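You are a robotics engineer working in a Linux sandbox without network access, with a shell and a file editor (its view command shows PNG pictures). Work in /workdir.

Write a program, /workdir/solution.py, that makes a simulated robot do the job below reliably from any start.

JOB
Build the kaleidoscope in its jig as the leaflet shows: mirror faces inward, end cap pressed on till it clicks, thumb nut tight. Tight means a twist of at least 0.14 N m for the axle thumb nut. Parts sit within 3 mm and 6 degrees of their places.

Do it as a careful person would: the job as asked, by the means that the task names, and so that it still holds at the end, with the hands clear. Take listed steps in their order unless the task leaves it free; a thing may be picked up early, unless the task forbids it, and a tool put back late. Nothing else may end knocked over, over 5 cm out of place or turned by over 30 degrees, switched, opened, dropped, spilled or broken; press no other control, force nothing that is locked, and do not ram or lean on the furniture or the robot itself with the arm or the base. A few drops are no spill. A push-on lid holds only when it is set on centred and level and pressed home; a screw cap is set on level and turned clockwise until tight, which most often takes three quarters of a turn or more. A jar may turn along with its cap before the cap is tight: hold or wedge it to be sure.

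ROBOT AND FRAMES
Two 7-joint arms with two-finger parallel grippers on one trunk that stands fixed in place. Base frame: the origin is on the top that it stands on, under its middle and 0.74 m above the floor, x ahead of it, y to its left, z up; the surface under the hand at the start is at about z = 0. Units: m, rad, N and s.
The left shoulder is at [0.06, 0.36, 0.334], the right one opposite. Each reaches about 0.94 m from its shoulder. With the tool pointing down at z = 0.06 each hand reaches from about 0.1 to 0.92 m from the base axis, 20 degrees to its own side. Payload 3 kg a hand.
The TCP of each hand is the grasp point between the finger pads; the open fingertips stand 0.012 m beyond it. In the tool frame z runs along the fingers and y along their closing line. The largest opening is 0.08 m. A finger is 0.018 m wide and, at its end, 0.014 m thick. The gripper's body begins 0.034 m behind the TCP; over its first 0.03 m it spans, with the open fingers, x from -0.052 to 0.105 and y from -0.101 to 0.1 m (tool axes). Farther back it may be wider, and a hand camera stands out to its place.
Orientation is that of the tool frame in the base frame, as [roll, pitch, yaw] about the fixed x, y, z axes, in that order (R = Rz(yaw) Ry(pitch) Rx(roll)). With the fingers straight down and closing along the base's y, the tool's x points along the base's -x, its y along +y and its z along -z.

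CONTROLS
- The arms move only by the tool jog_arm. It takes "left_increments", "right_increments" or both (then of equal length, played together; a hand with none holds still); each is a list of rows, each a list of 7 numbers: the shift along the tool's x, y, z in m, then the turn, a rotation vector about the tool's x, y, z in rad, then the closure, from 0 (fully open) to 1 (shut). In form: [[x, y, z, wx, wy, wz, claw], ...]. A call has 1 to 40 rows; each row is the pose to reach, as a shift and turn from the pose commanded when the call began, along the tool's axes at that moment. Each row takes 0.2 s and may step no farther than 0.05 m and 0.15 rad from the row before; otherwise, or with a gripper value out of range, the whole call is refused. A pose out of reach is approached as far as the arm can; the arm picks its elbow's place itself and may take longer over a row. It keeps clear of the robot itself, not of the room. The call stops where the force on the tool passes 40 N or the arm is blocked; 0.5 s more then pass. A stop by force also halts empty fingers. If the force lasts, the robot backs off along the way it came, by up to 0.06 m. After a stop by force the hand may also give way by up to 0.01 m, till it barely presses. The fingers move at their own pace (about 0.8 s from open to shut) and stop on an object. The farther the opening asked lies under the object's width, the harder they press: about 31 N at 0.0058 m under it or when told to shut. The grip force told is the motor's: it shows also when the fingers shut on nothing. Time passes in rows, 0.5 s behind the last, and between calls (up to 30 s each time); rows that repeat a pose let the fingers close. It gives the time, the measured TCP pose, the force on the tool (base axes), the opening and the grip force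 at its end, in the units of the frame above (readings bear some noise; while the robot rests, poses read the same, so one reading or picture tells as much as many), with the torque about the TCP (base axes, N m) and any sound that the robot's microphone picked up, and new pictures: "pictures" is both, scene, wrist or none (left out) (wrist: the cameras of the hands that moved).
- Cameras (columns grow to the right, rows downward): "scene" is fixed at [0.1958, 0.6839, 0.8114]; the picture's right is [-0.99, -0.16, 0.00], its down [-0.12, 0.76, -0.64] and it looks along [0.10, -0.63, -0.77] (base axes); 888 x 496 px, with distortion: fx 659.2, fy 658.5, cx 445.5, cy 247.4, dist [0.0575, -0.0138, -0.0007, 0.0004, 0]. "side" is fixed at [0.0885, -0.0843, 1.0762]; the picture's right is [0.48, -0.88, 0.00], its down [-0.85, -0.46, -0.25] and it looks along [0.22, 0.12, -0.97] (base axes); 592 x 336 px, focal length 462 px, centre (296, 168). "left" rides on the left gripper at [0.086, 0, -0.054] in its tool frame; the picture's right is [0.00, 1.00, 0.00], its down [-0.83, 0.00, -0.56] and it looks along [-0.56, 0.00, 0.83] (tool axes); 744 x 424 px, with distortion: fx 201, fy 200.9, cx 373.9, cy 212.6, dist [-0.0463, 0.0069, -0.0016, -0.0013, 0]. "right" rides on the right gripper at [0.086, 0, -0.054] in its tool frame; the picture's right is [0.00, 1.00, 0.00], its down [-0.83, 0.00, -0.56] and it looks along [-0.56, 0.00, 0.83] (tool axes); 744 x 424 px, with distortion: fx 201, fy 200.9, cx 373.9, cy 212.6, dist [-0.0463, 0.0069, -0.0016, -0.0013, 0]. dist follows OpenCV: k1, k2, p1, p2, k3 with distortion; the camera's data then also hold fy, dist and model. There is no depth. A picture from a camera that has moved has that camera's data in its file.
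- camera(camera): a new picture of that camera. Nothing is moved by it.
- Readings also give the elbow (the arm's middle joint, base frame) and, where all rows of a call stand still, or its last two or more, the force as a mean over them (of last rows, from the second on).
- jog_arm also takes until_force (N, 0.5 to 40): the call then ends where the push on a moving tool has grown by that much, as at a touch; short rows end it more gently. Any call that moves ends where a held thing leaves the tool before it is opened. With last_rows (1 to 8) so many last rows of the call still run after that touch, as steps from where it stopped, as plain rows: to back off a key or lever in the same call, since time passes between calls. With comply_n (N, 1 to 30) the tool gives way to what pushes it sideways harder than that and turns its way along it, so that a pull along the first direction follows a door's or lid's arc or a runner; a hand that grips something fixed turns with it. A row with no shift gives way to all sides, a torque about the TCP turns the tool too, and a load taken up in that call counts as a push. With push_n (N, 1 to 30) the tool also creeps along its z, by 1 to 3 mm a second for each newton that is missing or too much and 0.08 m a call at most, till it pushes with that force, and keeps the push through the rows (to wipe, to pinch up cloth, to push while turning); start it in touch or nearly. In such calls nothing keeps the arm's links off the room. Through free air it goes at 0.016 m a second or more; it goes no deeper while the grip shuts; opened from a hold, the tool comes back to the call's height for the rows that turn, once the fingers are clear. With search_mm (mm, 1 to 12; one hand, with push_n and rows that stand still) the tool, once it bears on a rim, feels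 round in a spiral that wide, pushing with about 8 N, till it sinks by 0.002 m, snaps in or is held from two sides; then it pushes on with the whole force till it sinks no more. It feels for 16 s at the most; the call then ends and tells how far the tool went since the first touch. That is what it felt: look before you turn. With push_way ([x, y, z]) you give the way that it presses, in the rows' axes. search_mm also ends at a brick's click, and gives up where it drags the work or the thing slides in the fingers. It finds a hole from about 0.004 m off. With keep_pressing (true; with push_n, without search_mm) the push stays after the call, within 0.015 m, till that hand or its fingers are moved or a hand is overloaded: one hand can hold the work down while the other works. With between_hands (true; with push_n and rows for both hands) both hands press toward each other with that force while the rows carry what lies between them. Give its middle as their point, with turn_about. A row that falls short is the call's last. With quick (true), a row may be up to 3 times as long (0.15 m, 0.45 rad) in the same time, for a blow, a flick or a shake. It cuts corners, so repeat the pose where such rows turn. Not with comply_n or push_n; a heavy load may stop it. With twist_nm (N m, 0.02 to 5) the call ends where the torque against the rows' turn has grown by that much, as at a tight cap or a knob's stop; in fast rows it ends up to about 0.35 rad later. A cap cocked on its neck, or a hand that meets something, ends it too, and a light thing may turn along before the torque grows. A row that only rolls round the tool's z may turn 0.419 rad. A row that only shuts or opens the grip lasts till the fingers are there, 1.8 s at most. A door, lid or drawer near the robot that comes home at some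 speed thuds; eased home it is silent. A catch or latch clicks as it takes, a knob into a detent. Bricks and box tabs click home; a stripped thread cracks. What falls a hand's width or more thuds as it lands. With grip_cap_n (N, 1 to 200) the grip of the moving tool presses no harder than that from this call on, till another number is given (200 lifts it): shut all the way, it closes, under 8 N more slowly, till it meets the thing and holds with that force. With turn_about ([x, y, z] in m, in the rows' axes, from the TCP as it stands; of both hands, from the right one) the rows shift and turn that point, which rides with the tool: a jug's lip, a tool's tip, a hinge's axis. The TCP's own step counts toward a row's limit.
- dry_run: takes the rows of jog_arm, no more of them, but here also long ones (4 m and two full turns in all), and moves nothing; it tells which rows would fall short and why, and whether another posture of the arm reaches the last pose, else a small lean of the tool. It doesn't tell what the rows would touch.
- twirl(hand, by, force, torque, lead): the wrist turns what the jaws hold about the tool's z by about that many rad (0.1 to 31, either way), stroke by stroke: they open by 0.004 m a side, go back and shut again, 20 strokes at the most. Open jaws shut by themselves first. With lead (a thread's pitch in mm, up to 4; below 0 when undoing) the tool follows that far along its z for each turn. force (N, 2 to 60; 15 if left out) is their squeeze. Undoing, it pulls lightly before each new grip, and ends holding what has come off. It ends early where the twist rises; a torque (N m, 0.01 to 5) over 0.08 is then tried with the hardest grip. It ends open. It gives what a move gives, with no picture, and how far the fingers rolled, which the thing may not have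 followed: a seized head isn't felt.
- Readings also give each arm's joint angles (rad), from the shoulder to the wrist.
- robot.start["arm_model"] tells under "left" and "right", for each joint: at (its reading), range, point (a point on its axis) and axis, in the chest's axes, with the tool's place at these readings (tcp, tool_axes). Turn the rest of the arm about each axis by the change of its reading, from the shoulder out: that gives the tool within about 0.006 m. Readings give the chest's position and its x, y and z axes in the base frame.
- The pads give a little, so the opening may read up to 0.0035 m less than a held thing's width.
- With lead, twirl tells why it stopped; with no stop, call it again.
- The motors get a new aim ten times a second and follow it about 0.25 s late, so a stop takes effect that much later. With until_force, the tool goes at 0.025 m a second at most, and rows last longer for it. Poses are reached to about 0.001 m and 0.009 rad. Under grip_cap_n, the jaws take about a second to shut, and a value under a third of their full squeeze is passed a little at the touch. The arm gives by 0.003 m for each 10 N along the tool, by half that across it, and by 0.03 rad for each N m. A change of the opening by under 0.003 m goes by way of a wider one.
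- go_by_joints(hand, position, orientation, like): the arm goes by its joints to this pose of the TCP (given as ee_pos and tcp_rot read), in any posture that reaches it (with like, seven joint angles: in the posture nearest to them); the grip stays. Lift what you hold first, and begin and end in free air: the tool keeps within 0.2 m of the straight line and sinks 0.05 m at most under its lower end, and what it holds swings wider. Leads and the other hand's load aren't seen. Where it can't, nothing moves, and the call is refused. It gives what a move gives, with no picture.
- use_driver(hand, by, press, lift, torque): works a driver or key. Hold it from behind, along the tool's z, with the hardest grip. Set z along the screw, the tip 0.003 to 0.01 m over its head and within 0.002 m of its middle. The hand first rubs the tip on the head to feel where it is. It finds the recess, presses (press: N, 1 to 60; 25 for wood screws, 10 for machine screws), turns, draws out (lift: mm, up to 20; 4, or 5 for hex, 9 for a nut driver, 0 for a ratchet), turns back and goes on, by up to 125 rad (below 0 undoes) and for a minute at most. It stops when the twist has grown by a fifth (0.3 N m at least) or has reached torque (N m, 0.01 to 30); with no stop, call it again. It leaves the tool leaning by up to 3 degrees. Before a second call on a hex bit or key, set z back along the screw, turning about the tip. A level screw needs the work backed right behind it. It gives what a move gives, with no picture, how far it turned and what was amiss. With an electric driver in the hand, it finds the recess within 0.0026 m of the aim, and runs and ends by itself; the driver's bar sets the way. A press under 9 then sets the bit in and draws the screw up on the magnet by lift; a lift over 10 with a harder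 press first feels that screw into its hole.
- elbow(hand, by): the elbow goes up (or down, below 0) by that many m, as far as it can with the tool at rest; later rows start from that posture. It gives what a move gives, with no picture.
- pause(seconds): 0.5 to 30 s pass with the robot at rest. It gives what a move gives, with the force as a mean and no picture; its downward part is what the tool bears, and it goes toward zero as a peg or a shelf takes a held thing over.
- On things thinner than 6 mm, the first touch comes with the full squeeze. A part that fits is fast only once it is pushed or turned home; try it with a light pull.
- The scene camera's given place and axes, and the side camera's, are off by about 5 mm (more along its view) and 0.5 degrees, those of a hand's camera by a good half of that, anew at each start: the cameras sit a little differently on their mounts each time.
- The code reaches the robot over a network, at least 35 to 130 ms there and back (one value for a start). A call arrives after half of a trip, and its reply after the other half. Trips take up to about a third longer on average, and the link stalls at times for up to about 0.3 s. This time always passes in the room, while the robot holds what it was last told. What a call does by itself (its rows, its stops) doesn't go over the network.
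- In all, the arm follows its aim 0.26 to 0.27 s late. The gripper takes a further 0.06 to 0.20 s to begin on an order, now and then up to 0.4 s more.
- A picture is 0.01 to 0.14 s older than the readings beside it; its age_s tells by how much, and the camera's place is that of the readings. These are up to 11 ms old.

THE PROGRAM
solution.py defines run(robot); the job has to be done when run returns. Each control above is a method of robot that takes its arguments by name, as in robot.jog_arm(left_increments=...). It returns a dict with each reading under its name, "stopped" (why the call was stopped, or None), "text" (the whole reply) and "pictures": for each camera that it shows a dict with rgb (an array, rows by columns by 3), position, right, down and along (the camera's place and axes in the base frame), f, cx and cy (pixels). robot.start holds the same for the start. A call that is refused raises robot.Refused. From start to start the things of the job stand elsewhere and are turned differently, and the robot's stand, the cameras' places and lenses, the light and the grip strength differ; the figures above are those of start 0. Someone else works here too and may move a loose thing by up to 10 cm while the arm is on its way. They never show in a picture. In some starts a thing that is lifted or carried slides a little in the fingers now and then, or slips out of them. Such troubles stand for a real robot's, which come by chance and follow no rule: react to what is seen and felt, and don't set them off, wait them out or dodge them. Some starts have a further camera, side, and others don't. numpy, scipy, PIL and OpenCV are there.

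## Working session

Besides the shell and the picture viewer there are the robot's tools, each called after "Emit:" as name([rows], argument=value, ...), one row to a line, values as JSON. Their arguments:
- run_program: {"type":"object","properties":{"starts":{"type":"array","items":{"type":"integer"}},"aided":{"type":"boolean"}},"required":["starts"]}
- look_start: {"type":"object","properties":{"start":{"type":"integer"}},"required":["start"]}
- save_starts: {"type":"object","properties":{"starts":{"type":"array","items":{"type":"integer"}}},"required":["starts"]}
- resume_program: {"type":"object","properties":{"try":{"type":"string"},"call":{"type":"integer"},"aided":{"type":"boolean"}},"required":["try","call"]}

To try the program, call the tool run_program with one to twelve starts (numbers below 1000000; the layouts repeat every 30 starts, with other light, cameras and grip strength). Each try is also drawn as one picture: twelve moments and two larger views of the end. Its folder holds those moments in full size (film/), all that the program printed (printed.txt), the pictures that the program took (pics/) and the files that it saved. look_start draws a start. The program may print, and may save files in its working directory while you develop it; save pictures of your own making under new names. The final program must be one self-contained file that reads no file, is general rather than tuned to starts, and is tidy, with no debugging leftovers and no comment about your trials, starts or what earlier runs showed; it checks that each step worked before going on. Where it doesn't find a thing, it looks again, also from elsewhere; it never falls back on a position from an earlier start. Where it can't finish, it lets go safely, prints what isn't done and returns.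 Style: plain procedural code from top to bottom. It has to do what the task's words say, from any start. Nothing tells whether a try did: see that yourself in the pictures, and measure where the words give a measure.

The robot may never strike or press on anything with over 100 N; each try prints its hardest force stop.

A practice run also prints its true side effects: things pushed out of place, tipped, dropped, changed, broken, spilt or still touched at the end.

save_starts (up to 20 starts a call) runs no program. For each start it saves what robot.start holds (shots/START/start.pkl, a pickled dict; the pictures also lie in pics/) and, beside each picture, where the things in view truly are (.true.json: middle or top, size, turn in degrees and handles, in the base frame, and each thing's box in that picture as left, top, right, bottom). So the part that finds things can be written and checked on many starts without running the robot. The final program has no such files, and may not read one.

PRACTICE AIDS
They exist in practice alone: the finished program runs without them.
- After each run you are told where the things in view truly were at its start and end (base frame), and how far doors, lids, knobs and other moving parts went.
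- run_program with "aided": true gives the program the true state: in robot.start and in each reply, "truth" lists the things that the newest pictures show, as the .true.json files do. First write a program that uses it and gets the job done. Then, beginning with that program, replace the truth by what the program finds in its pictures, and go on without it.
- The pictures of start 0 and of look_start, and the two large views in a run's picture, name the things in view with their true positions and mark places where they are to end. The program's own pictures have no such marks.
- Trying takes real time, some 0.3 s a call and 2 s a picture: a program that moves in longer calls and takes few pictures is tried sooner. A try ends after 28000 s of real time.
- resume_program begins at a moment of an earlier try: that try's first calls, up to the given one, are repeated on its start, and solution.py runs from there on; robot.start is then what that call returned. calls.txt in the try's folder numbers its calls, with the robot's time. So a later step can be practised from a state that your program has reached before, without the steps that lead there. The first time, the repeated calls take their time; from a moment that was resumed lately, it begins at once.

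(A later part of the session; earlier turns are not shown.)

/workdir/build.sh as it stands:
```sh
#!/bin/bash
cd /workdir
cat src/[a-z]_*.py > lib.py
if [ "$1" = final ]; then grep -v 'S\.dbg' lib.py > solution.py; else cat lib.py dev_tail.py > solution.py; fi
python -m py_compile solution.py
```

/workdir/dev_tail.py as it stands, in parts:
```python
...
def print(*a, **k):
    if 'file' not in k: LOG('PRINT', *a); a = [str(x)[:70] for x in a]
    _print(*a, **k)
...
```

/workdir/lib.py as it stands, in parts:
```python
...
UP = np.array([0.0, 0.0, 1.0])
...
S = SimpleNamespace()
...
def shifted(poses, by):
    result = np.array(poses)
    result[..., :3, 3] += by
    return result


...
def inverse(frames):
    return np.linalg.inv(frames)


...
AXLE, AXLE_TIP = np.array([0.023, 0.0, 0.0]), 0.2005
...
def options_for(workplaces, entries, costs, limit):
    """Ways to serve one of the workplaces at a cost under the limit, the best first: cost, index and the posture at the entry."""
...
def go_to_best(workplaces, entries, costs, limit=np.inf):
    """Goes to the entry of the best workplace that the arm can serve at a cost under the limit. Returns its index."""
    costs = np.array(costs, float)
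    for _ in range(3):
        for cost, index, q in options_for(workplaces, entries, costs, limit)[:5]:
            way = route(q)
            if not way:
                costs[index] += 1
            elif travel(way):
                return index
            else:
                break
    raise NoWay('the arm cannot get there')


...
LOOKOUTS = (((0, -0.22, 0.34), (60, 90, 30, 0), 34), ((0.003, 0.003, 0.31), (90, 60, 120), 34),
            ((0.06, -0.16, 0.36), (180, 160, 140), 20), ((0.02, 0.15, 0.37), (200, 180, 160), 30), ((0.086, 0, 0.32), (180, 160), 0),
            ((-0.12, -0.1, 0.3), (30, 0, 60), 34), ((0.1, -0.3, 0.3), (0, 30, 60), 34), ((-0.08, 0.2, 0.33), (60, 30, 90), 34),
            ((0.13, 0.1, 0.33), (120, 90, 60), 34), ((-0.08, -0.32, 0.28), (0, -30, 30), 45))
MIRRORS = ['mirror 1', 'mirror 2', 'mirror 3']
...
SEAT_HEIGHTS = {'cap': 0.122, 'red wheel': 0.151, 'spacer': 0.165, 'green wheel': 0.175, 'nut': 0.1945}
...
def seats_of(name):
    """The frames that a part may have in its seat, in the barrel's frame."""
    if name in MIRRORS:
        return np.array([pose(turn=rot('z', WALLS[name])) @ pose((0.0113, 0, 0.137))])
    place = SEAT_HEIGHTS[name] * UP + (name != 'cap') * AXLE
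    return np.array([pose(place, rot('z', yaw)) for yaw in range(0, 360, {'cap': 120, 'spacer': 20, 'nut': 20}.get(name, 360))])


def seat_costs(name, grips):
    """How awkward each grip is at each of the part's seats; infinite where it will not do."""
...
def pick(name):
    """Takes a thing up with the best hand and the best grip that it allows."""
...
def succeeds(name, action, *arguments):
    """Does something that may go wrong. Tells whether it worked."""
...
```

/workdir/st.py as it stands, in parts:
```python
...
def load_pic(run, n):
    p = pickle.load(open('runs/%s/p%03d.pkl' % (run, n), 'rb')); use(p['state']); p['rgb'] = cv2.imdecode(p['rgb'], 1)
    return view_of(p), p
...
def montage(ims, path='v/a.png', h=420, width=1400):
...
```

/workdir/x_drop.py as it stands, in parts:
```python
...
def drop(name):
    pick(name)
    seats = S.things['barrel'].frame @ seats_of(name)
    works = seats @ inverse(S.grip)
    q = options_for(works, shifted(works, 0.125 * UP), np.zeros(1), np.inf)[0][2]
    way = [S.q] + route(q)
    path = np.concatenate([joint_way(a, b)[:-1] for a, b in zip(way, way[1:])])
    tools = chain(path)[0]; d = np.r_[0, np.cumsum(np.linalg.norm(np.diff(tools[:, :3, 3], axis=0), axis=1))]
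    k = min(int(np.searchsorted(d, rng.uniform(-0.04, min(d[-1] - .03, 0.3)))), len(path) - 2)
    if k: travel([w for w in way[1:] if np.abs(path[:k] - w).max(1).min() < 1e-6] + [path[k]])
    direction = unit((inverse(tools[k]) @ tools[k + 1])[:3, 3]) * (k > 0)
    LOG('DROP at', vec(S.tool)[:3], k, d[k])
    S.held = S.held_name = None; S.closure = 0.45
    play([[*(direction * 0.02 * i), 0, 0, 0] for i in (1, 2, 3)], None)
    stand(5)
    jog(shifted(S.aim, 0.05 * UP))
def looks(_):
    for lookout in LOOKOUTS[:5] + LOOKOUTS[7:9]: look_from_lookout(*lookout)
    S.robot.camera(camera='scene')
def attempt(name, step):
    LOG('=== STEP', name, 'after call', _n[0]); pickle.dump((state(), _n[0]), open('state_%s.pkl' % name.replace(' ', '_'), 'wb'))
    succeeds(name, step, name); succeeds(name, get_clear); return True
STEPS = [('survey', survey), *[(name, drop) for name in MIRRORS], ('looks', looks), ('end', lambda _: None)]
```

```bash
cd /workdir && for s in 0 1 2 4 7 8 10 13; do echo == $s; grep "DROP\|PRINT\|effort" runs/036_start$s/log.txt | tr '\n' ';' | sed 's/  */ /g' | cut -c1-400; echo; done; cat > t3.py <<'E'
from st import *
import glob
ims=[]
for s in (0,1,2,4,7,8,10,13):
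    run='036_start%d'%s; n=len(glob.glob('runs/%s/p*.pkl'%run))
    v,p=load_pic(run,n-3)
    ims.append(np.clip(v.image,0,255).astype(np.uint8)[20:330,130:610,::-1])
    v,p=load_pic(run,n)
    for t in p['truth']:
        if 'mirror' in t['name']: print(s,t['centre'],t['yaw'],t['tilt'],t['foot_top_z'])
print(p['truth'][0])
montage(ims,h=400,width=1860)
E
python t3.py
```

```text
== 0
 effort mirror 1 right 0.67;DROP at [331.7 70.5 423. ] 13 0.2655374905660745; effort mirror 2 right 0.49;DROP at [315.3 110.9 338.5] 31 0.20985759019003591; effort mirror 3 right 1.29;DROP at [257.2 151.9 210.5] 20 0.21627641278519638;PRINT The kaleidoscope is built.;

== 1
 effort mirror 1 right 0.83;DROP at [354.1 42.9 207.4] 1 0.01265825367305085; effort mirror 2 right 0.59;DROP at [364.1 73.6 221.6] 6 0.04893887524057318; effort mirror 3 right 1.04;DROP at [349.3 176.7 206. ] 1 0.005209888379346262;PRINT The kaleidoscope is built.;

== 2
 effort mirror 1 right 0.94;DROP at [354.2 94.3 208.2] 1 0.012573868498776977; effort mirror 2 right 0.62;DROP at [360.7 119.8 229.9] 8 0.05712390487907999; effort mirror 3 right 0.97;DROP at [358.4 181.7 317. ] 21 0.12823778908018701;PRINT The kaleidoscope is built.;

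== 4
 effort mirror 1 right 1.10;DROP at [387.5 42.3 387.5] 20 0.22600565894682603; effort mirror 2 right 0.71;DROP at [369.3 92.3 339.6] 23 0.18912817660754305; effort mirror 3 right 1.06;DROP at [359.3 191.9 415. ] 33 0.2385153760689226;PRINT The kaleidoscope is built.;

== 7
 effort mirror 1 right 0.74;DROP at [381.9 -29.9 276.6] 6 0.09104039217263862; effort mirror 2 right 0.92;DROP at [347.9 65.8 198.8] 0 0.0; effort mirror 3 right 1.19;DROP at [353.6 16.5 260.6] 40 0.13331941479498147;PRINT The kaleidoscope is built.;

== 8
 effort mirror 1 right 0.83;DROP at [380.5 -79.1 423.4] 21 0.26796887020991; effort mirror 2 right 0.65;DROP at [359.8 91.4 217.5] 4 0.03217254635428278; effort mirror 3 right 1.05;DROP at [347.1 180.9 200.2] 0 0.0;PRINT The kaleidoscope is built.;

== 10
 effort mirror 1 right 1.22;DROP at [332.1 21.8 382.5] 15 0.30617420056611105; effort mirror 2 right 0.60;DROP at [323.8 71.3 364. ] 26 0.22112932216438447; effort mirror 3 right 1.23;DROP at [223.2 183.5 160.8] 10 0.13234548351296124;PRINT The kaleidoscope is built.;

== 13
 effort mirror 1 right 0.74;DROP at [392.8 -94.7 377.3] 15 0.21064198213959912; effort mirror 2 right 0.85;DROP at [357. -55.9 352. ] 23 0.19847263563646578; effort mirror 3 right 0.97;DROP at [352.1 71.4 243.4] 22 0.07436264771571456;PRINT The kaleidoscope is built.;

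0 [0.327, -0.118, 0.013] -139.0 90 [0.012, 0.015]
0 [0.26, 0.182, 0.013] -156.0 90 [0.012, 0.015]
0 [0.25, 0.213, 0.016] -10.0 90 [0.014, 0.017]
1 [0.345, 0.01, 0.013] -90.0 90 [0.012, 0.015]
1 [0.322, 0.078, 0.033] -100.0 109 [0.012, 0.054]
1 [0.274, 0.153, 0.013] 91.0 90 [0.012, 0.015]
2 [0.29, 0.093, 0.038] -92.0 91 [0.036, 0.041]
2 [0.331, 0.101, 0.042] -89.0 91 [0.039, 0.044]
2 [0.306, 0.24, 0.013] -174.0 90 [0.012, 0.015]
4 [0.401, 0.091, 0.027] 49.0 77 [0.012, 0.041]
4 [0.495, 0.154, 0.013] 79.0 90 [0.012, 0.015]
4 [0.296, 0.249, 0.013] -156.0 90 [0.012, 0.015]
7 [0.313, -0.053, 0.013] -79.0 90 [0.012, 0.015]
7 [0.279, 0.067, 0.013] -90.0 90 [0.012, 0.015]
7 [0.321, 0.006, 0.032] -50.0 75 [0.012, 0.053]
8 [0.375, -0.285, 0.028] -167.0 90 [0.012, 0.044]
8 [0.331, 0.037, 0.039] -65.0 92 [0.035, 0.043]
8 [0.352, 0.18, 0.077] -90.0 2 [0.016, 0.138]
10 [0.334, 0.1, 0.017] 109.0 86 [0.012, 0.022]
10 [0.382, 0.096, 0.016] -14.0 90 [0.012, 0.021]
10 [0.237, 0.235, 0.013] -24.0 90 [0.012, 0.015]
13 [0.476, -0.085, 0.013] -73.0 90 [0.012, 0.015]
13 [0.278, -0.131, 0.013] 128.0 90 [0.012, 0.015]
13 [0.395, 0.115, 0.013] 10.0 90 [0.012, 0.015]
{'name': 'mirror strip', 'centre': [0.476, -0.085, 0.013], 'size': [0.032, 0.002, 0.122], 'yaw': -73.0, 'tilt': 90, 'foot_top_z': [0.012, 0.015]}
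```

View /workdir/v/a.png

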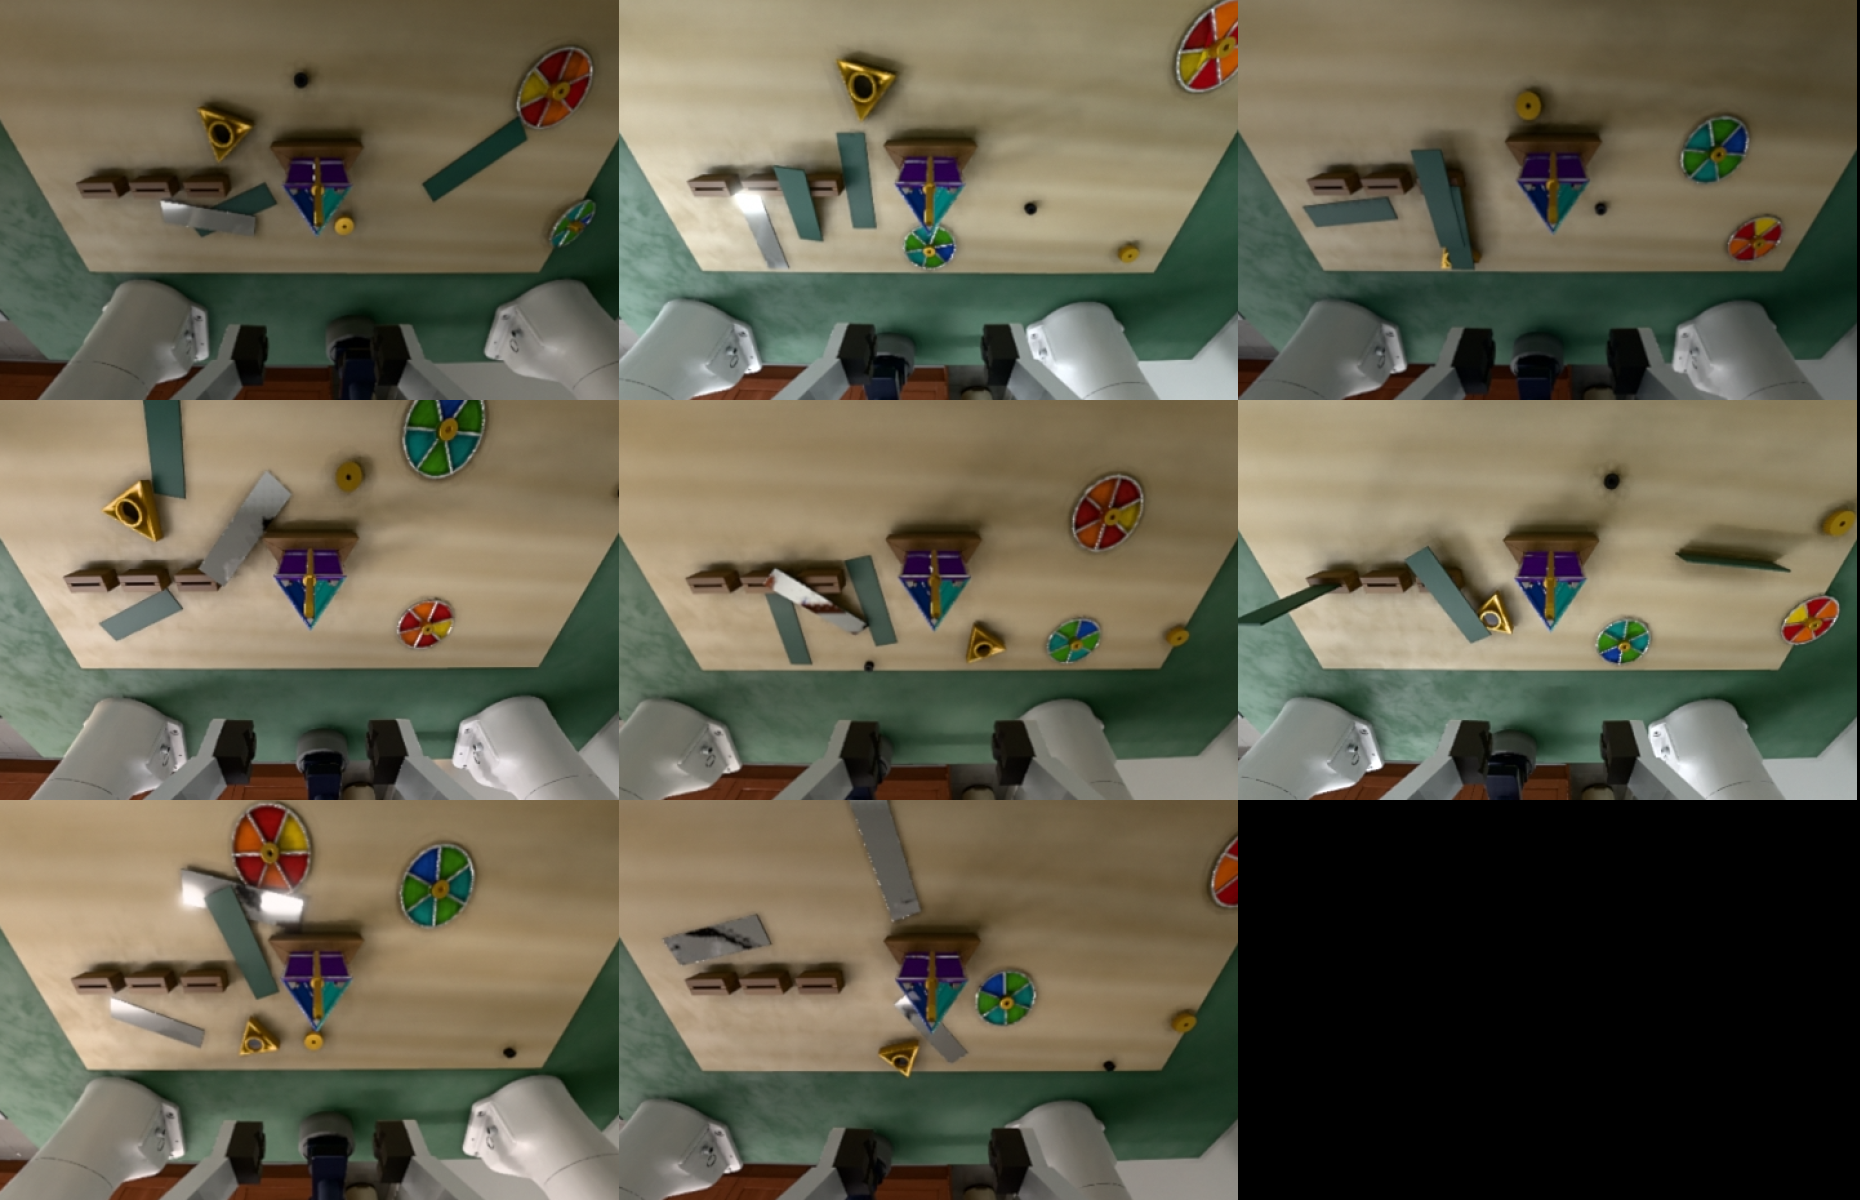

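```bash
cd /workdir && ls runs | tr '\n' ' ' | cut -c1-1500; echo; for d in runs/0[23]*; do if [ -f $d/log.txt ]; then r=$(grep -n "slipped" $d/log.txt | cut -c1-70 | tr '\n' ';'); [ -n "$r" ] && echo $d $r; fi; done; for d in runs/032*; do echo $d $(grep "=== STEP" $d/log.txt | tail -1); done; ls runs/032_start3 | grep -v "^p[0-9]\|^state"; cat runs/035_start15/calls.txt | sed -n '48,56p' | cut -c1-200
```

```text
003_start8 004_start0 005_start0 006_start0 007_start0 008_start0 009_start0 010_start0 011_start0 012_start0 013_start0 014_start0 015_start0 016_start0 017_start0 018_start0 019_start0 020_start0 021_start0 022_start0 023_start0 024_start0 025_start0 026_start0 027_start0 028_start0 029_start0 029_start1 029_start11 029_start14 029_start15 029_start2 029_start20 029_start26 029_start3 029_start5 029_start6 029_start9 030_start0 031_start0 032_start1 032_start10 032_start11 032_start12 032_start13 032_start2 032_start3 032_start4 032_start5 032_start6 032_start7 032_start9 033_start3 034_start15 034_start3 035_start15 036_start0 036_start1 036_start10 036_start13 036_start2 036_start4 036_start7 036_start8 

runs/032_start10 165:PRINT mirror 3: the part has slipped out of the fingers;
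runs/032_start11 366:PRINT green wheel: the part has slipped out of the fingers;
runs/032_start13 306:PRINT red wheel: the part has slipped out of the fingers;
runs/032_start6 159:PRINT cap: the part has slipped out of the fingers;
runs/032_start1 === STEP spacer after call 168
runs/032_start10 === STEP mirror 3 after call 92
runs/032_start11 === STEP nut after call 317
runs/032_start12 === STEP nut after call 240
runs/032_start13 === STEP nut after call 283
runs/032_start2 === STEP nut after call 250
runs/032_start3 === STEP spacer after call 183
runs/032_start4 === STEP room for the wheels after call 120
runs/032_start5 === STEP cap after call 104
runs/032_start6 === STEP cap after call 96
runs/032_start7 === STEP nut after call 214
runs/032_start9 === STEP mirror 1 after call 14
calls.txt
film
film.png
log.txt
pics
printed.txt
solution.py
48 71.9 s jog_arm
49 75.1 s jog_arm
50 77.3 s go_by_joints
51 78.3 s go_by_joints
52 79.2 s go_by_joints
53 80.2 s go_by_joints
54 81.2 s pause
55 81.3 s camera
56 82.9 s jog_arm
```

```bash
cd /workdir && python - <<'E'
s=open('x_drop.py').read()
s=s.replace("""    pick(name)
    seats = S.things['barrel'].frame @ seats_of(name)
    works = seats @ inverse(S.grip)
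    q = options_for(works, shifted(works, 0.125 * UP), np.zeros(1), np.inf)[0][2]
""","""    for _ in range(3):
        if succeeds(name, fetch, name): break
        succeeds(name, get_clear)
    else: return
    seats = S.things['barrel'].frame @ seats_of(name)
    works = seats @ inverse(S.grip)
    q = options_for(works, shifted(works, (0.09 if name == 'cap' else AXLE_TIP + 0.025 - SEAT_HEIGHTS[name]) * UP), seat_costs(name, inverse(S.grip)[None])[:, 0], np.inf)[0][2]
""").replace("S.closure = 0.45","S.closure = 1 - (S.width + 0.012) / 0.08").replace("rng.uniform(-0.04, min(d[-1] - .03, 0.3))","rng.uniform(-0.01, min(d[-1] - .02, 0.3))")
s=s.replace("for name in MIRRORS]","for name in ('spacer', 'nut', 'cap', 'red wheel', 'green wheel')]")
s=s.replace("LOOKOUTS[:5] + LOOKOUTS[7:9]","LOOKOUTS[:5]").replace("    S.robot.camera(camera='scene')\n","")
open('x_drop2.py','w').write(s)
E
echo '{"exp":"x_drop2.py"}' > dev.json; ./build.sh
```

```text
(no output)
```

Emit:
run_program(starts=[3,5,6,9,11,12,15,18,20], aided=true)

```text
start 3: the program ran to its end; ended at 285 s after 201 calls; force stops 0; side effects: ks green was dropped, not set down; ks cap was dropped, not set down; ks red was dropped, not set down; picture: runs/037_start3/film.png
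truly, at the start (base frame, m): mirror strip middle [0.349, 0.0, 0.077], turned -90.0 degrees; mirror strip middle [0.349, 0.065, 0.077], turned -90.0 degrees; mirror strip middle [0.349, 0.13, 0.077], turned -90.0 degrees; red colour wheel middle [0.29, -0.325, 0.019], turned 88.0 degrees; green colour wheel middle [0.258, -0.043, 0.019], turned -96.0 degrees; black spacer middle [0.191, -0.334, 0.005], turned 74.0 degrees; brass end cap middle [0.507, -0.166, 0.024], turned 43.0 degrees; axle thumb nut middle [0.484, -0.252, 0.019], turned 160.0 degrees; kaleidoscope leaflet middle [0.673, -0.111, 0.133], turned -87.0 degrees; kaleidoscope barrel middle [0.367, -0.13, 0.106], turned -90.0 degrees; kaleidoscope work board middle [0.37, -0.13, 0.021], turned -90.0 degrees
truly, at the end (base frame, m): mirror strip middle [0.349, 0.0, 0.077], turned -90.0 degrees; mirror strip middle [0.349, 0.065, 0.077], turned -90.0 degrees; mirror strip middle [0.349, 0.13, 0.077], turned -90.0 degrees; red colour wheel middle [0.367, -0.221, 0.019], turned -165.0 degrees; green colour wheel middle [0.31, -0.085, 0.019], turned -114.0 degrees; black spacer middle [0.191, -0.334, 0.005], turned 74.0 degrees; brass end cap middle [0.254, -0.266, 0.026], turned 155.0 degrees; axle thumb nut middle [0.448, -0.156, 0.019], turned -173.0 degrees; label feeder middle [0.336, 0.6, 0.038], turned -90.0 degrees
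spacer: the arm cannot get there
spacer: the arm cannot get there
spacer: the arm cannot get there
The kaleidoscope is built.

start 5: the program ran to its end; ended at 273 s after 180 calls; force stops 0; side effects: ks red was dropped, not set down; ks cap was dropped, not set down; ks green was dropped, not set down; picture: runs/037_start5/film.png
truly, at the start (base frame, m): mirror strip middle [0.299, 0.0, 0.077], turned -90.0 degrees; mirror strip middle [0.299, 0.065, 0.077], turned -90.0 degrees; mirror strip middle [0.299, 0.13, 0.077], turned -90.0 degrees; red colour wheel middle [0.194, -0.255, 0.019], turned 160.0 degrees; green colour wheel middle [0.152, -0.136, 0.018], turned 89.0 degrees; black spacer middle [0.23, -0.476, 0.017], turned -115.0 degrees; brass end cap middle [0.237, 0.026, 0.024], turned -54.0 degrees; axle thumb nut middle [0.447, -0.379, 0.019], turned 4.0 degrees; kaleidoscope leaflet middle [0.61, -0.057, 0.133], turned -87.0 degrees; kaleidoscope barrel middle [0.317, -0.13, 0.106], turned -90.0 degrees; kaleidoscope work board middle [0.32, -0.13, 0.021], turned -90.0 degrees
truly, at the end (base frame, m): mirror strip middle [0.299, 0.0, 0.077], turned -90.0 degrees; mirror strip middle [0.299, 0.065, 0.077], turned -90.0 degrees; mirror strip middle [0.299, 0.13, 0.077], turned -90.0 degrees; red colour wheel middle [0.208, -0.247, 0.019], turned 160.0 degrees; green colour wheel middle [0.185, -0.144, 0.019], turned 102.0 degrees; black spacer middle [0.217, -0.612, 0.005], turned -9.0 degrees; brass end cap middle [0.3, -0.085, 0.024], turned 147.0 degrees; axle thumb nut middle [0.44, -0.252, 0.019], turned 21.0 degrees; label feeder middle [0.286, 0.6, 0.038], turned -90.0 degrees
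red wheel: the arm cannot get there
red wheel: the arm cannot get there
The kaleidoscope is built.

start 6: the program ran to its end; ended at 332 s after 208 calls; force stops 0; side effects: none; picture: runs/037_start6/film.png
truly, at the start (base frame, m): mirror strip middle [0.349, 0.05, 0.077], turned -90.0 degrees; mirror strip middle [0.349, 0.115, 0.077], turned -90.0 degrees; mirror strip middle [0.349, 0.18, 0.077], turned -90.0 degrees; red colour wheel middle [0.198, -0.24, 0.017], turned 26.0 degrees; green colour wheel middle [0.499, -0.193, 0.019], turned 32.0 degrees; black spacer middle [0.306, -0.135, 0.017], turned -2.0 degrees; brass end cap middle [0.434, -0.411, 0.024], turned 85.0 degrees; axle thumb nut middle [0.252, -0.352, 0.019], turned 65.0 degrees; kaleidoscope leaflet middle [0.673, -0.016, 0.133], turned -90.0 degrees; kaleidoscope barrel middle [0.367, -0.08, 0.106], turned -90.0 degrees; kaleidoscope work board middle [0.37, -0.08, 0.021], turned -90.0 degrees
truly, at the end (base frame, m): mirror strip middle [0.349, 0.05, 0.077], turned -90.0 degrees; mirror strip middle [0.349, 0.115, 0.077], turned -90.0 degrees; mirror strip middle [0.349, 0.18, 0.077], turned -90.0 degrees; red colour wheel middle [0.478, 0.054, 0.019], turned -149.0 degrees; green colour wheel middle [0.488, -0.187, 0.019], turned 31.0 degrees; black spacer middle [0.393, -0.08, 0.156], turned -14.0 degrees; brass end cap middle [0.454, -0.319, 0.024], turned 135.0 degrees; axle thumb nut middle [0.336, -0.251, 0.019], turned 98.0 degrees; label middle [0.299, 0.65, 0.075], turned -90.0 degrees; label feeder middle [0.336, 0.65, 0.038], turned -90.0 degrees
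red wheel: the part has slipped out of the fingers
The kaleidoscope is built.

start 9: the program ran to its end; ended at 143 s after 119 calls; force stops 0; side effects: ks spacer is still touched; picture: runs/037_start9/film.png
truly, at the start (base frame, m): mirror strip middle [0.349, 0.05, 0.077], turned -90.0 degrees; mirror strip middle [0.349, 0.115, 0.077], turned -90.0 degrees; mirror strip middle [0.349, 0.18, 0.077], turned -90.0 degrees; red colour wheel middle [0.191, -0.139, 0.016], turned -162.0 degrees; green colour wheel middle [0.346, -0.359, 0.019], turned 43.0 degrees; black spacer middle [0.32, -0.459, 0.006], turned -17.0 degrees; brass end cap middle [0.463, -0.391, 0.024], turned -124.0 degrees; axle thumb nut middle [0.231, -0.396, 0.019], turned -9.0 degrees; kaleidoscope barrel middle [0.367, -0.08, 0.106], turned -90.0 degrees; kaleidoscope leaflet middle [0.661, -0.155, 0.133], turned -89.0 degrees; kaleidoscope work board middle [0.37, -0.08, 0.021], turned -90.0 degrees
truly, at the end (base frame, m): mirror strip middle [0.349, 0.05, 0.077], turned -90.0 degrees; mirror strip middle [0.349, 0.115, 0.077], turned -90.0 degrees; mirror strip middle [0.349, 0.18, 0.077], turned -90.0 degrees; red colour wheel middle [0.191, -0.139, 0.016], turned -162.0 degrees; green colour wheel middle [0.346, -0.359, 0.019], turned 43.0 degrees; black spacer middle [0.317, -0.358, 0.937], turned -142.0 degrees; brass end cap middle [0.463, -0.391, 0.024], turned -124.0 degrees; axle thumb nut middle [0.231, -0.396, 0.019], turned -9.0 degrees; label feeder middle [0.336, 0.65, 0.038], turned -90.0 degrees
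spacer: the spacer does not lie as it did
spacer: the arm cannot get there
spacer: the arm cannot get there
nut: the arm cannot get there
nut: the arm cannot get there
nut: the arm cannot get there
cap: the arm cannot get there
cap: the arm cannot get there
cap: the arm cannot get there
red wheel: the arm cannot get there
red wheel: the arm cannot get there
red wheel: the arm cannot get there
green wheel: the arm cannot get there
green wheel: the arm cannot get there
green wheel: the arm cannot get there
setting down: the arm cannot get there
setting down: the arm cannot get there
setting down: the arm cannot get there
The kaleidoscope is built.

start 11: the program ran to its end; ended at 474 s after 366 calls; force stops 0; side effects: none; picture: runs/037_start11/film.png
truly, at the start (base frame, m): mirror strip middle [0.299, 0.2, 0.077], turned -90.0 degrees; mirror strip middle [0.299, 0.265, 0.077], turned -90.0 degrees; mirror strip middle [0.299, 0.33, 0.077], turned -90.0 degrees; red colour wheel middle [0.149, -0.097, 0.017], turned -63.0 degrees; green colour wheel middle [0.229, -0.253, 0.019], turned 111.0 degrees; black spacer middle [0.433, 0.039, 0.017], turned -149.0 degrees; brass end cap middle [0.262, -0.076, 0.024], turned -56.0 degrees; axle thumb nut middle [0.162, -0.005, 0.019], turned 142.0 degrees; kaleidoscope leaflet middle [0.62, 0.008, 0.133], turned -92.0 degrees; kaleidoscope barrel middle [0.317, 0.07, 0.106], turned -90.0 degrees; kaleidoscope work board middle [0.32, 0.07, 0.021], turned -90.0 degrees
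truly, at the end (base frame, m): mirror strip middle [0.299, 0.2, 0.077], turned -90.0 degrees; mirror strip middle [0.299, 0.265, 0.077], turned -90.0 degrees; mirror strip middle [0.299, 0.33, 0.077], turned -90.0 degrees; red colour wheel middle [0.149, -0.097, 0.017], turned -63.0 degrees; green colour wheel middle [0.229, -0.253, 0.019], turned 111.0 degrees; black spacer middle [0.433, 0.039, 0.017], turned -149.0 degrees; brass end cap middle [0.262, -0.076, 0.024], turned -56.0 degrees; axle thumb nut middle [0.162, -0.005, 0.019], turned 142.0 degrees; label feeder middle [0.286, 0.8, 0.038], turned -90.0 degrees
survey: the board and the barrel do not look as they should
spacer: the board and the barrel do not look as they should
spacer: the board and the barrel do not look as they should
spacer: the board and the barrel do not look as they should
nut: the board and the barrel do not look as they should
nut: the board and the barrel do not look as they should
nut: the board and the barrel do not look as they should
cap: the board and the barrel do not look as they should
cap: the board and the barrel do not look as they should
cap: the board and the barrel do not look as they should
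red wheel: the board and the barrel do not look as they should
red wheel: the board and the barrel do not look as they should
red wheel: the board and the barrel do not look as they should
green wheel: the board and the barrel do not look as they should
green wheel: the board and the barrel do not look as they should
green wheel: the board and the barrel do not look as they should
The kaleidoscope is built.

start 12: the program ran to its end; ended at 296 s after 176 calls; force stops 0; side effects: none; picture: runs/037_start12/film.png
truly, at the start (base frame, m): mirror strip middle [0.349, 0.05, 0.077], turned -90.0 degrees; mirror strip middle [0.349, 0.115, 0.077], turned -90.0 degrees; mirror strip middle [0.349, 0.18, 0.077], turned -90.0 degrees; red colour wheel middle [0.466, -0.027, 0.019], turned 164.0 degrees; green colour wheel middle [0.264, 0.003, 0.019], turned 68.0 degrees; black spacer middle [0.425, -0.144, 0.017], turned -130.0 degrees; brass end cap middle [0.411, 0.099, 0.024], turned 65.0 degrees; axle thumb nut middle [0.214, -0.154, 0.019], turned 178.0 degrees; kaleidoscope leaflet middle [0.662, 0.023, 0.133], turned -91.0 degrees; kaleidoscope barrel middle [0.367, -0.08, 0.106], turned -90.0 degrees; kaleidoscope work board middle [0.37, -0.08, 0.021], turned -90.0 degrees
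truly, at the end (base frame, m): mirror strip middle [0.349, 0.05, 0.077], turned -90.0 degrees; mirror strip middle [0.349, 0.115, 0.077], turned -90.0 degrees; mirror strip middle [0.349, 0.18, 0.077], turned -90.0 degrees; red colour wheel middle [0.47, -0.048, 0.019], turned -168.0 degrees; green colour wheel middle [0.316, -0.038, 0.034], turned 145.0 degrees; black spacer middle [0.707, -0.293, 0.005], turned -5.0 degrees; brass end cap middle [0.46, 0.037, 0.024], turned 55.0 degrees; axle thumb nut middle [0.214, -0.154, 0.019], turned 178.0 degrees; label feeder middle [0.336, 0.65, 0.038], turned -90.0 degrees
cap: the cap does not lie as it did
cap: the cap does not lie as it did
The kaleidoscope is built.

start 15: the program ran to its end; ended at 312 s after 227 calls; force stops 0; side effects: none; picture: runs/037_start15/film.png
truly, at the start (base frame, m): mirror strip middle [0.299, 0.0, 0.077], turned -90.0 degrees; mirror strip middle [0.299, 0.065, 0.077], turned -90.0 degrees; mirror strip middle [0.299, 0.13, 0.077], turned -90.0 degrees; red colour wheel middle [0.243, -0.402, 0.019], turned -112.0 degrees; green colour wheel middle [0.199, -0.161, 0.019], turned -13.0 degrees; black spacer middle [0.175, -0.071, 0.017], turned -168.0 degrees; brass end cap middle [0.424, -0.085, 0.024], turned 65.0 degrees; axle thumb nut middle [0.141, -0.435, 0.012], turned -90.0 degrees; kaleidoscope barrel middle [0.317, -0.13, 0.106], turned -90.0 degrees; kaleidoscope leaflet middle [0.618, -0.055, 0.133], turned -95.0 degrees; kaleidoscope work board middle [0.32, -0.13, 0.021], turned -90.0 degrees
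truly, at the end (base frame, m): mirror strip middle [0.299, 0.0, 0.077], turned -90.0 degrees; mirror strip middle [0.299, 0.065, 0.077], turned -90.0 degrees; mirror strip middle [0.299, 0.13, 0.077], turned -90.0 degrees; red colour wheel middle [0.243, -0.402, 0.019], turned -112.0 degrees; green colour wheel middle [0.344, -0.13, 0.158], turned -89.0 degrees; black spacer middle [0.217, -0.07, 0.017], turned 174.0 degrees; brass end cap middle [0.414, -0.08, 0.024], turned 78.0 degrees; axle thumb nut middle [0.141, -0.435, 0.012], turned -90.0 degrees; label feeder middle [0.286, 0.6, 0.038], turned -90.0 degrees
nut: the arm cannot get there
nut: the arm cannot get there
nut: the arm cannot get there
red wheel: the arm cannot get there
red wheel: the arm cannot get there
red wheel: the arm cannot get there
green wheel: the green wheel does not lie as it did
The kaleidoscope is built.

start 18: the program crashed; ended at 305 s after 200 calls; force stops 0; side effects: ks green is still touched; picture: runs/037_start18/film.png
truly, at the start (base frame, m): mirror strip middle [0.349, 0.05, 0.077], turned -90.0 degrees; mirror strip middle [0.349, 0.115, 0.077], turned -90.0 degrees; mirror strip middle [0.349, 0.18, 0.077], turned -90.0 degrees; red colour wheel middle [0.212, -0.106, 0.019], turned -117.0 degrees; green colour wheel middle [0.213, -0.334, 0.019], turned -121.0 degrees; black spacer middle [0.459, -0.22, 0.017], turned -97.0 degrees; brass end cap middle [0.252, 0.054, 0.024], turned -94.0 degrees; axle thumb nut middle [0.473, -0.097, 0.019], turned 166.0 degrees; kaleidoscope barrel middle [0.367, -0.08, 0.106], turned -90.0 degrees; kaleidoscope leaflet middle [0.669, -0.119, 0.133], turned -92.0 degrees; kaleidoscope work board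 middle [0.37, -0.08, 0.021], turned -90.0 degrees
truly, at the end (base frame, m): mirror strip middle [0.349, 0.05, 0.077], turned -90.0 degrees; mirror strip middle [0.349, 0.115, 0.077], turned -90.0 degrees; mirror strip middle [0.349, 0.18, 0.077], turned -90.0 degrees; red colour wheel middle [0.212, -0.107, 0.019], turned -117.0 degrees; green colour wheel middle [0.311, -0.241, 0.079], turned -180.0 degrees; black spacer middle [0.418, -0.101, 0.017], turned -113.0 degrees; brass end cap middle [0.343, -0.012, 0.024], turned -93.0 degrees; axle thumb nut middle [0.484, -0.223, 0.019], turned -169.0 degrees; kaleidoscope barrel middle [0.367, -0.08, 0.106], turned -90.0 degrees; kaleidoscope work board middle [0.37, -0.08, 0.021], turned -90.0 degrees; kaleidoscope leaflet middle [0.669, -0.119, 0.133], turned -92.0 degrees
red wheel: the arm cannot get there
green wheel: the arm cannot get there
Traceback (most recent call last):
  File "solution.py", line 1474, in run
    _run(Proxy(robot))
    ~~~~^^^^^^^^^^^^^^
  File "solution.py", line 1385, in run
    if not attempt(name, step):
           ~~~~~~~^^^^^^^^^^^^
  File "<string>", line 25, in attempt
  File "solution.py", line 1354, in succeeds
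    action(*arguments)
    ~~~~~~^^^^^^^^^^^^
  File "<string>", line 10, in drop
TypeError: can only concatenate list (not "NoneType") to list

start 20: the program ran to its end; ended at 297 s after 204 calls; force stops 0; side effects: none; picture: runs/037_start20/film.png
truly, at the start (base frame, m): mirror strip middle [0.299, 0.0, 0.077], turned -90.0 degrees; mirror strip middle [0.299, 0.065, 0.077], turned -90.0 degrees; mirror strip middle [0.299, 0.13, 0.077], turned -90.0 degrees; red colour wheel middle [0.236, -0.281, 0.019], turned 100.0 degrees; green colour wheel middle [0.407, -0.263, 0.019], turned 92.0 degrees; black spacer middle [0.339, -0.477, 0.017], turned -82.0 degrees; brass end cap middle [0.262, -0.488, 0.024], turned -73.0 degrees; axle thumb nut middle [0.451, -0.182, 0.019], turned 23.0 degrees; kaleidoscope leaflet middle [0.618, -0.125, 0.133], turned -92.0 degrees; kaleidoscope barrel middle [0.317, -0.13, 0.106], turned -90.0 degrees
truly, at the end (base frame, m): mirror strip middle [0.299, 0.0, 0.077], turned -90.0 degrees; mirror strip middle [0.299, 0.065, 0.077], turned -90.0 degrees; mirror strip middle [0.299, 0.13, 0.077], turned -90.0 degrees; red colour wheel middle [0.236, -0.281, 0.019], turned 100.0 degrees; green colour wheel middle [0.387, -0.181, 0.027], turned -34.0 degrees; black spacer middle [0.236, -0.422, 0.018], turned -84.0 degrees; brass end cap middle [0.357, -0.251, 0.024], turned 52.0 degrees; axle thumb nut middle [0.393, -0.152, 0.02], turned 49.0 degrees; label feeder middle [0.286, 0.6, 0.038], turned -90.0 degrees
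red wheel: the arm cannot get there
red wheel: the arm cannot get there
red wheel: the arm cannot get there
The kaleidoscope is built.
```

```bash
cd /workdir; grep -v "^      truth" runs/037_start11/log.txt | sed -e 's/  */ /g' | grep -v PIC | head -45 | cut -c1-200
```

```text
=== STEP survey after call 0
> park
 1 go_L t3/3 [459.3 527.9 360.2] [-0.45 -0.37 0.05 2.38 0.02 1.13 -0.42] w80.0 F [0.5, -0.2, -0.3] 0.02 
 2 go_L t4/5 [281.4 745.7 405.6] [-1.01 -0.35 -0.03 2.25 -0.01 1.25 -1.04] w80.0 F [-0.2, 0.4, -0.4] -0.01 
 3 go_R t6/7 [390.6 -49.7 377.8] [ 0.13 -0.02 0.47 1.95 0.33 1.71 0.55] w80.2 F [-0.8, 0.6, -0.5] 0.0 
 fit board 0.88 432 moved [-1.15 -0.49 0. 0. 0. 0.07] at [318.85 79.51 0. ] mount [ 6.94 1.13 -1.36 0.33 0.12 -0.09]
 6 go_R t10/14 [ 339.7 -105. 247.5] [ 0.64 -0.04 0.16 2.31 -0.13 1.45 -0.19] w80.2 F [1.2, 0.4, -0.3] -0.02 
 9 go_R t13/21 [322.1 124.2 216.6] [ 1.05 0.47 0.12 1.69 -0.27 1.55 -0.3 ] w80.2 F [-0.2, -0.5, 0.1] 0.0 
 12 go_R t16/29 [306.3 48.4 284.5] [ 0.87 -0.08 0.19 2.27 -0.12 1.1 -1.29] w80.2 F [-0.1, 0.0, -0.9] -0.02 
 13 go_R t19/33 [316.6 -80.3 280. ] [ 0.45 -0.62 0.5 2.84 0.02 0.64 -2.25] w80.2 F [0.0, -0.1, -0.1] -0.02 
 16 go_R t22/41 [293.8 213.5 280.4] [ 1.12 0.15 0.13 2.1 -0.71 0.67 -1.73] w80.2 F [0.5, -0.5, -0.6] 0.03 
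 19 go_R t25/47 [319. 79.8 265.6] [ 0.95 -0.03 0.09 2.29 0.01 0.88 -2.11] w80.2 F [0.4, -0.5, -0.7] -0.01 
 fit board 0.62 1978 moved [-0.13 10.49 0. 0. 0. 0.01] at [318.7 90.01 0. ] mount [ 0.78 4.5 -2.42 0.47 -0.06 -0.11]
 fit board 0.56 2607 moved [0.43 1.81 0. 0. 0. 0.03] at [319.13 91.82 0. ] mount [-0.72 4.3 -2.26 0.51 0.06 -0.1 ]
PRINT survey: the board and the barrel do not look as they should
> get_clear
 22 jogR t29/56 [318.8 80. 266.1] [ 0.95 -0.03 0.09 2.29 0. 0.88 -2.11] w80.2 F [0.4, 0.7, -0.3] -0.01 
=== STEP spacer after call 22
> pick spacer
> locate spacer
 23 go_R t31/59 [335.7 -5.5 246.1] [ 0.86 -0.02 0.07 2.28 -0.06 1.17 -1.14] w80.2 F [0.4, -0.5, 0.3] -0.02 
 24 go_R t33/63 [339.9 -93. 246.8] [ 0.79 -0.01 0.04 2.28 -0.12 1.45 -0.17] w80.2 F [0.1, -0.7, 0.5] 0.0 
 find red wheel True 0.92 1 (array([148.98, -95.15, 8.26]), 16)
 find green wheel True 0.96 1 (array([ 228.72, -251.73, 12. ]), 0)
 find cap False 0.64 10 
 find nut True 0.85 4 (array([161.9 , -3.41, 12. ]), 0)
 find spacer True 0.87 1 (array([432.73, 41.08, 12. ]), 0)
 effort spacer right 0.61
 27 go_R t38/72 [339.9 -92.9 246.7] [ 0.79 -0.01 0.04 2.28 -0.12 1.45 -0.17] w80.2 F [-0.8, -0.8, 0.5] -0.01 
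 30 go_R t41/80 [321.8 136.3 216.7] [ 1.06 0.5 0.13 1.64 -0.27 1.57 -0.3 ] w80.2 F [0.2, -0.7, 0.3] -0.03 
 33 go_R t45/87 [300. 66. 290.5] [ 0.86 -0.06 0.22 2.22 -0.09 1.11 -1.3 ] w80.2 F [-0.4, 0.4, -0.5] 0.0 
 34 go_R t47/91 [317.3 -68. 279.4] [ 0.36 -0.61 0.61 2.8 0.1 0.65 -2.3 ] w80.2 F [-0.5, 0.6, -0.5] -0.04 
 - REFUSED go_by_joints right [294.22 225.62 280.23] [ 1.16 0.19 0.09 2.07 -0.71 0.68 -1.73] from [ 0.36 -0.61 0.61 2.8 0.1 0.65 -2.3 ] it found no way there; nothing moved
 37 go_R t50/97 [307.2 38.3 309.6] [ 0.64 -0.35 0.43 2.55 -0.17 0.66 -2.1 ] w80.2 F [-0.3, 0.7, 0.3] -0.04 
 38 go_R t51/98 [303.6 133.5 309.3] [ 0.89 -0.08 0.27 2.31 -0.44 0.67 -1.92] w80.2 F [-0.5, 0.2, 0.2] 0.0 
 - REFUSED go_by_joints right [294.22 225.62 280.23] [ 1.16 0.19 0.09 2.07 -0.71 0.68 -1.73] from [ 0.89 -0.08 0.27 2.31 -0.44 0.67 -1.92] it found no way there; nothing moved
 39 go_R t52/101 [302.1 164.6 302.2] [ 0.9 0.01 0.29 2.23 -0.52 0.68 -1.86] w80.2 F [0.5, -0.2, -0.5] -0.03 
 40 go_R t53/102 [298.7 195.2 292.5] [ 0.92 0.1 0.3 2.15 -0.64 0.68 -1.78] w80.2 F [-1.0, -2.0, 0.0] 0.02 
 - REFUSED go_by_joints right [294.22 225.62 280.23] [ 1.16 0.19 0.09 2.07 -0.71 0.68 -1.73] from [ 0.92 0.1 0.3 2.15 -0.64 0.68 -1.78] it found no way there; nothing moved
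 - REFUSED go_by_joints right [294.22 225.62 280.23] [ 0.81 0.21 0.46 2.05 -0.8 0.72 -1.67] from [ 0.92 0.1 0.3 2.15 -0.64 0.68 -1.78] it found no way there; nothing moved
 41 go_R t54/104 [297.5 205.8 288.8] [ 0.93 0.13 0.31 2.11 -0.68 0.7 -1.75] w80.2 F [0.7, 1.0, -0.1] -0.02 
 42 go_R t55/105 [295.6 215.9 283.7] [ 0.84 0.17 0.42 2.08 -0.75 0.71 -1.7 ] w80.2 F [0.1, 0.2, -0.7] -0.01 
 - REFUSED go_by_joints right [294.22 225.62 280.23] [ 0.81 0.21 0.46 2.05 -0.8 0.72 -1.67] from [ 0.84 0.17 0.42 2.08 -0.75 0.71 -1.7 ] it found no way there; nothing moved
 43 go_R t56/107 [295.5 216.3 333.7] [ 0.82 0.1 0.44 2.04 -0.65 0.78 -1.81] w80.2 F [0.4, -0.6, -0.1] 0.0 
 - REFUSED go_by_joints right [294.22 225.62 280.23] [ 0.48 0.27 0.82 2.04 -0.92 0.79 -1.61] from [ 0.82 0.1 0.44 2.04 -0.65 0.78 -1.81] it found no way there; nothing moved
```

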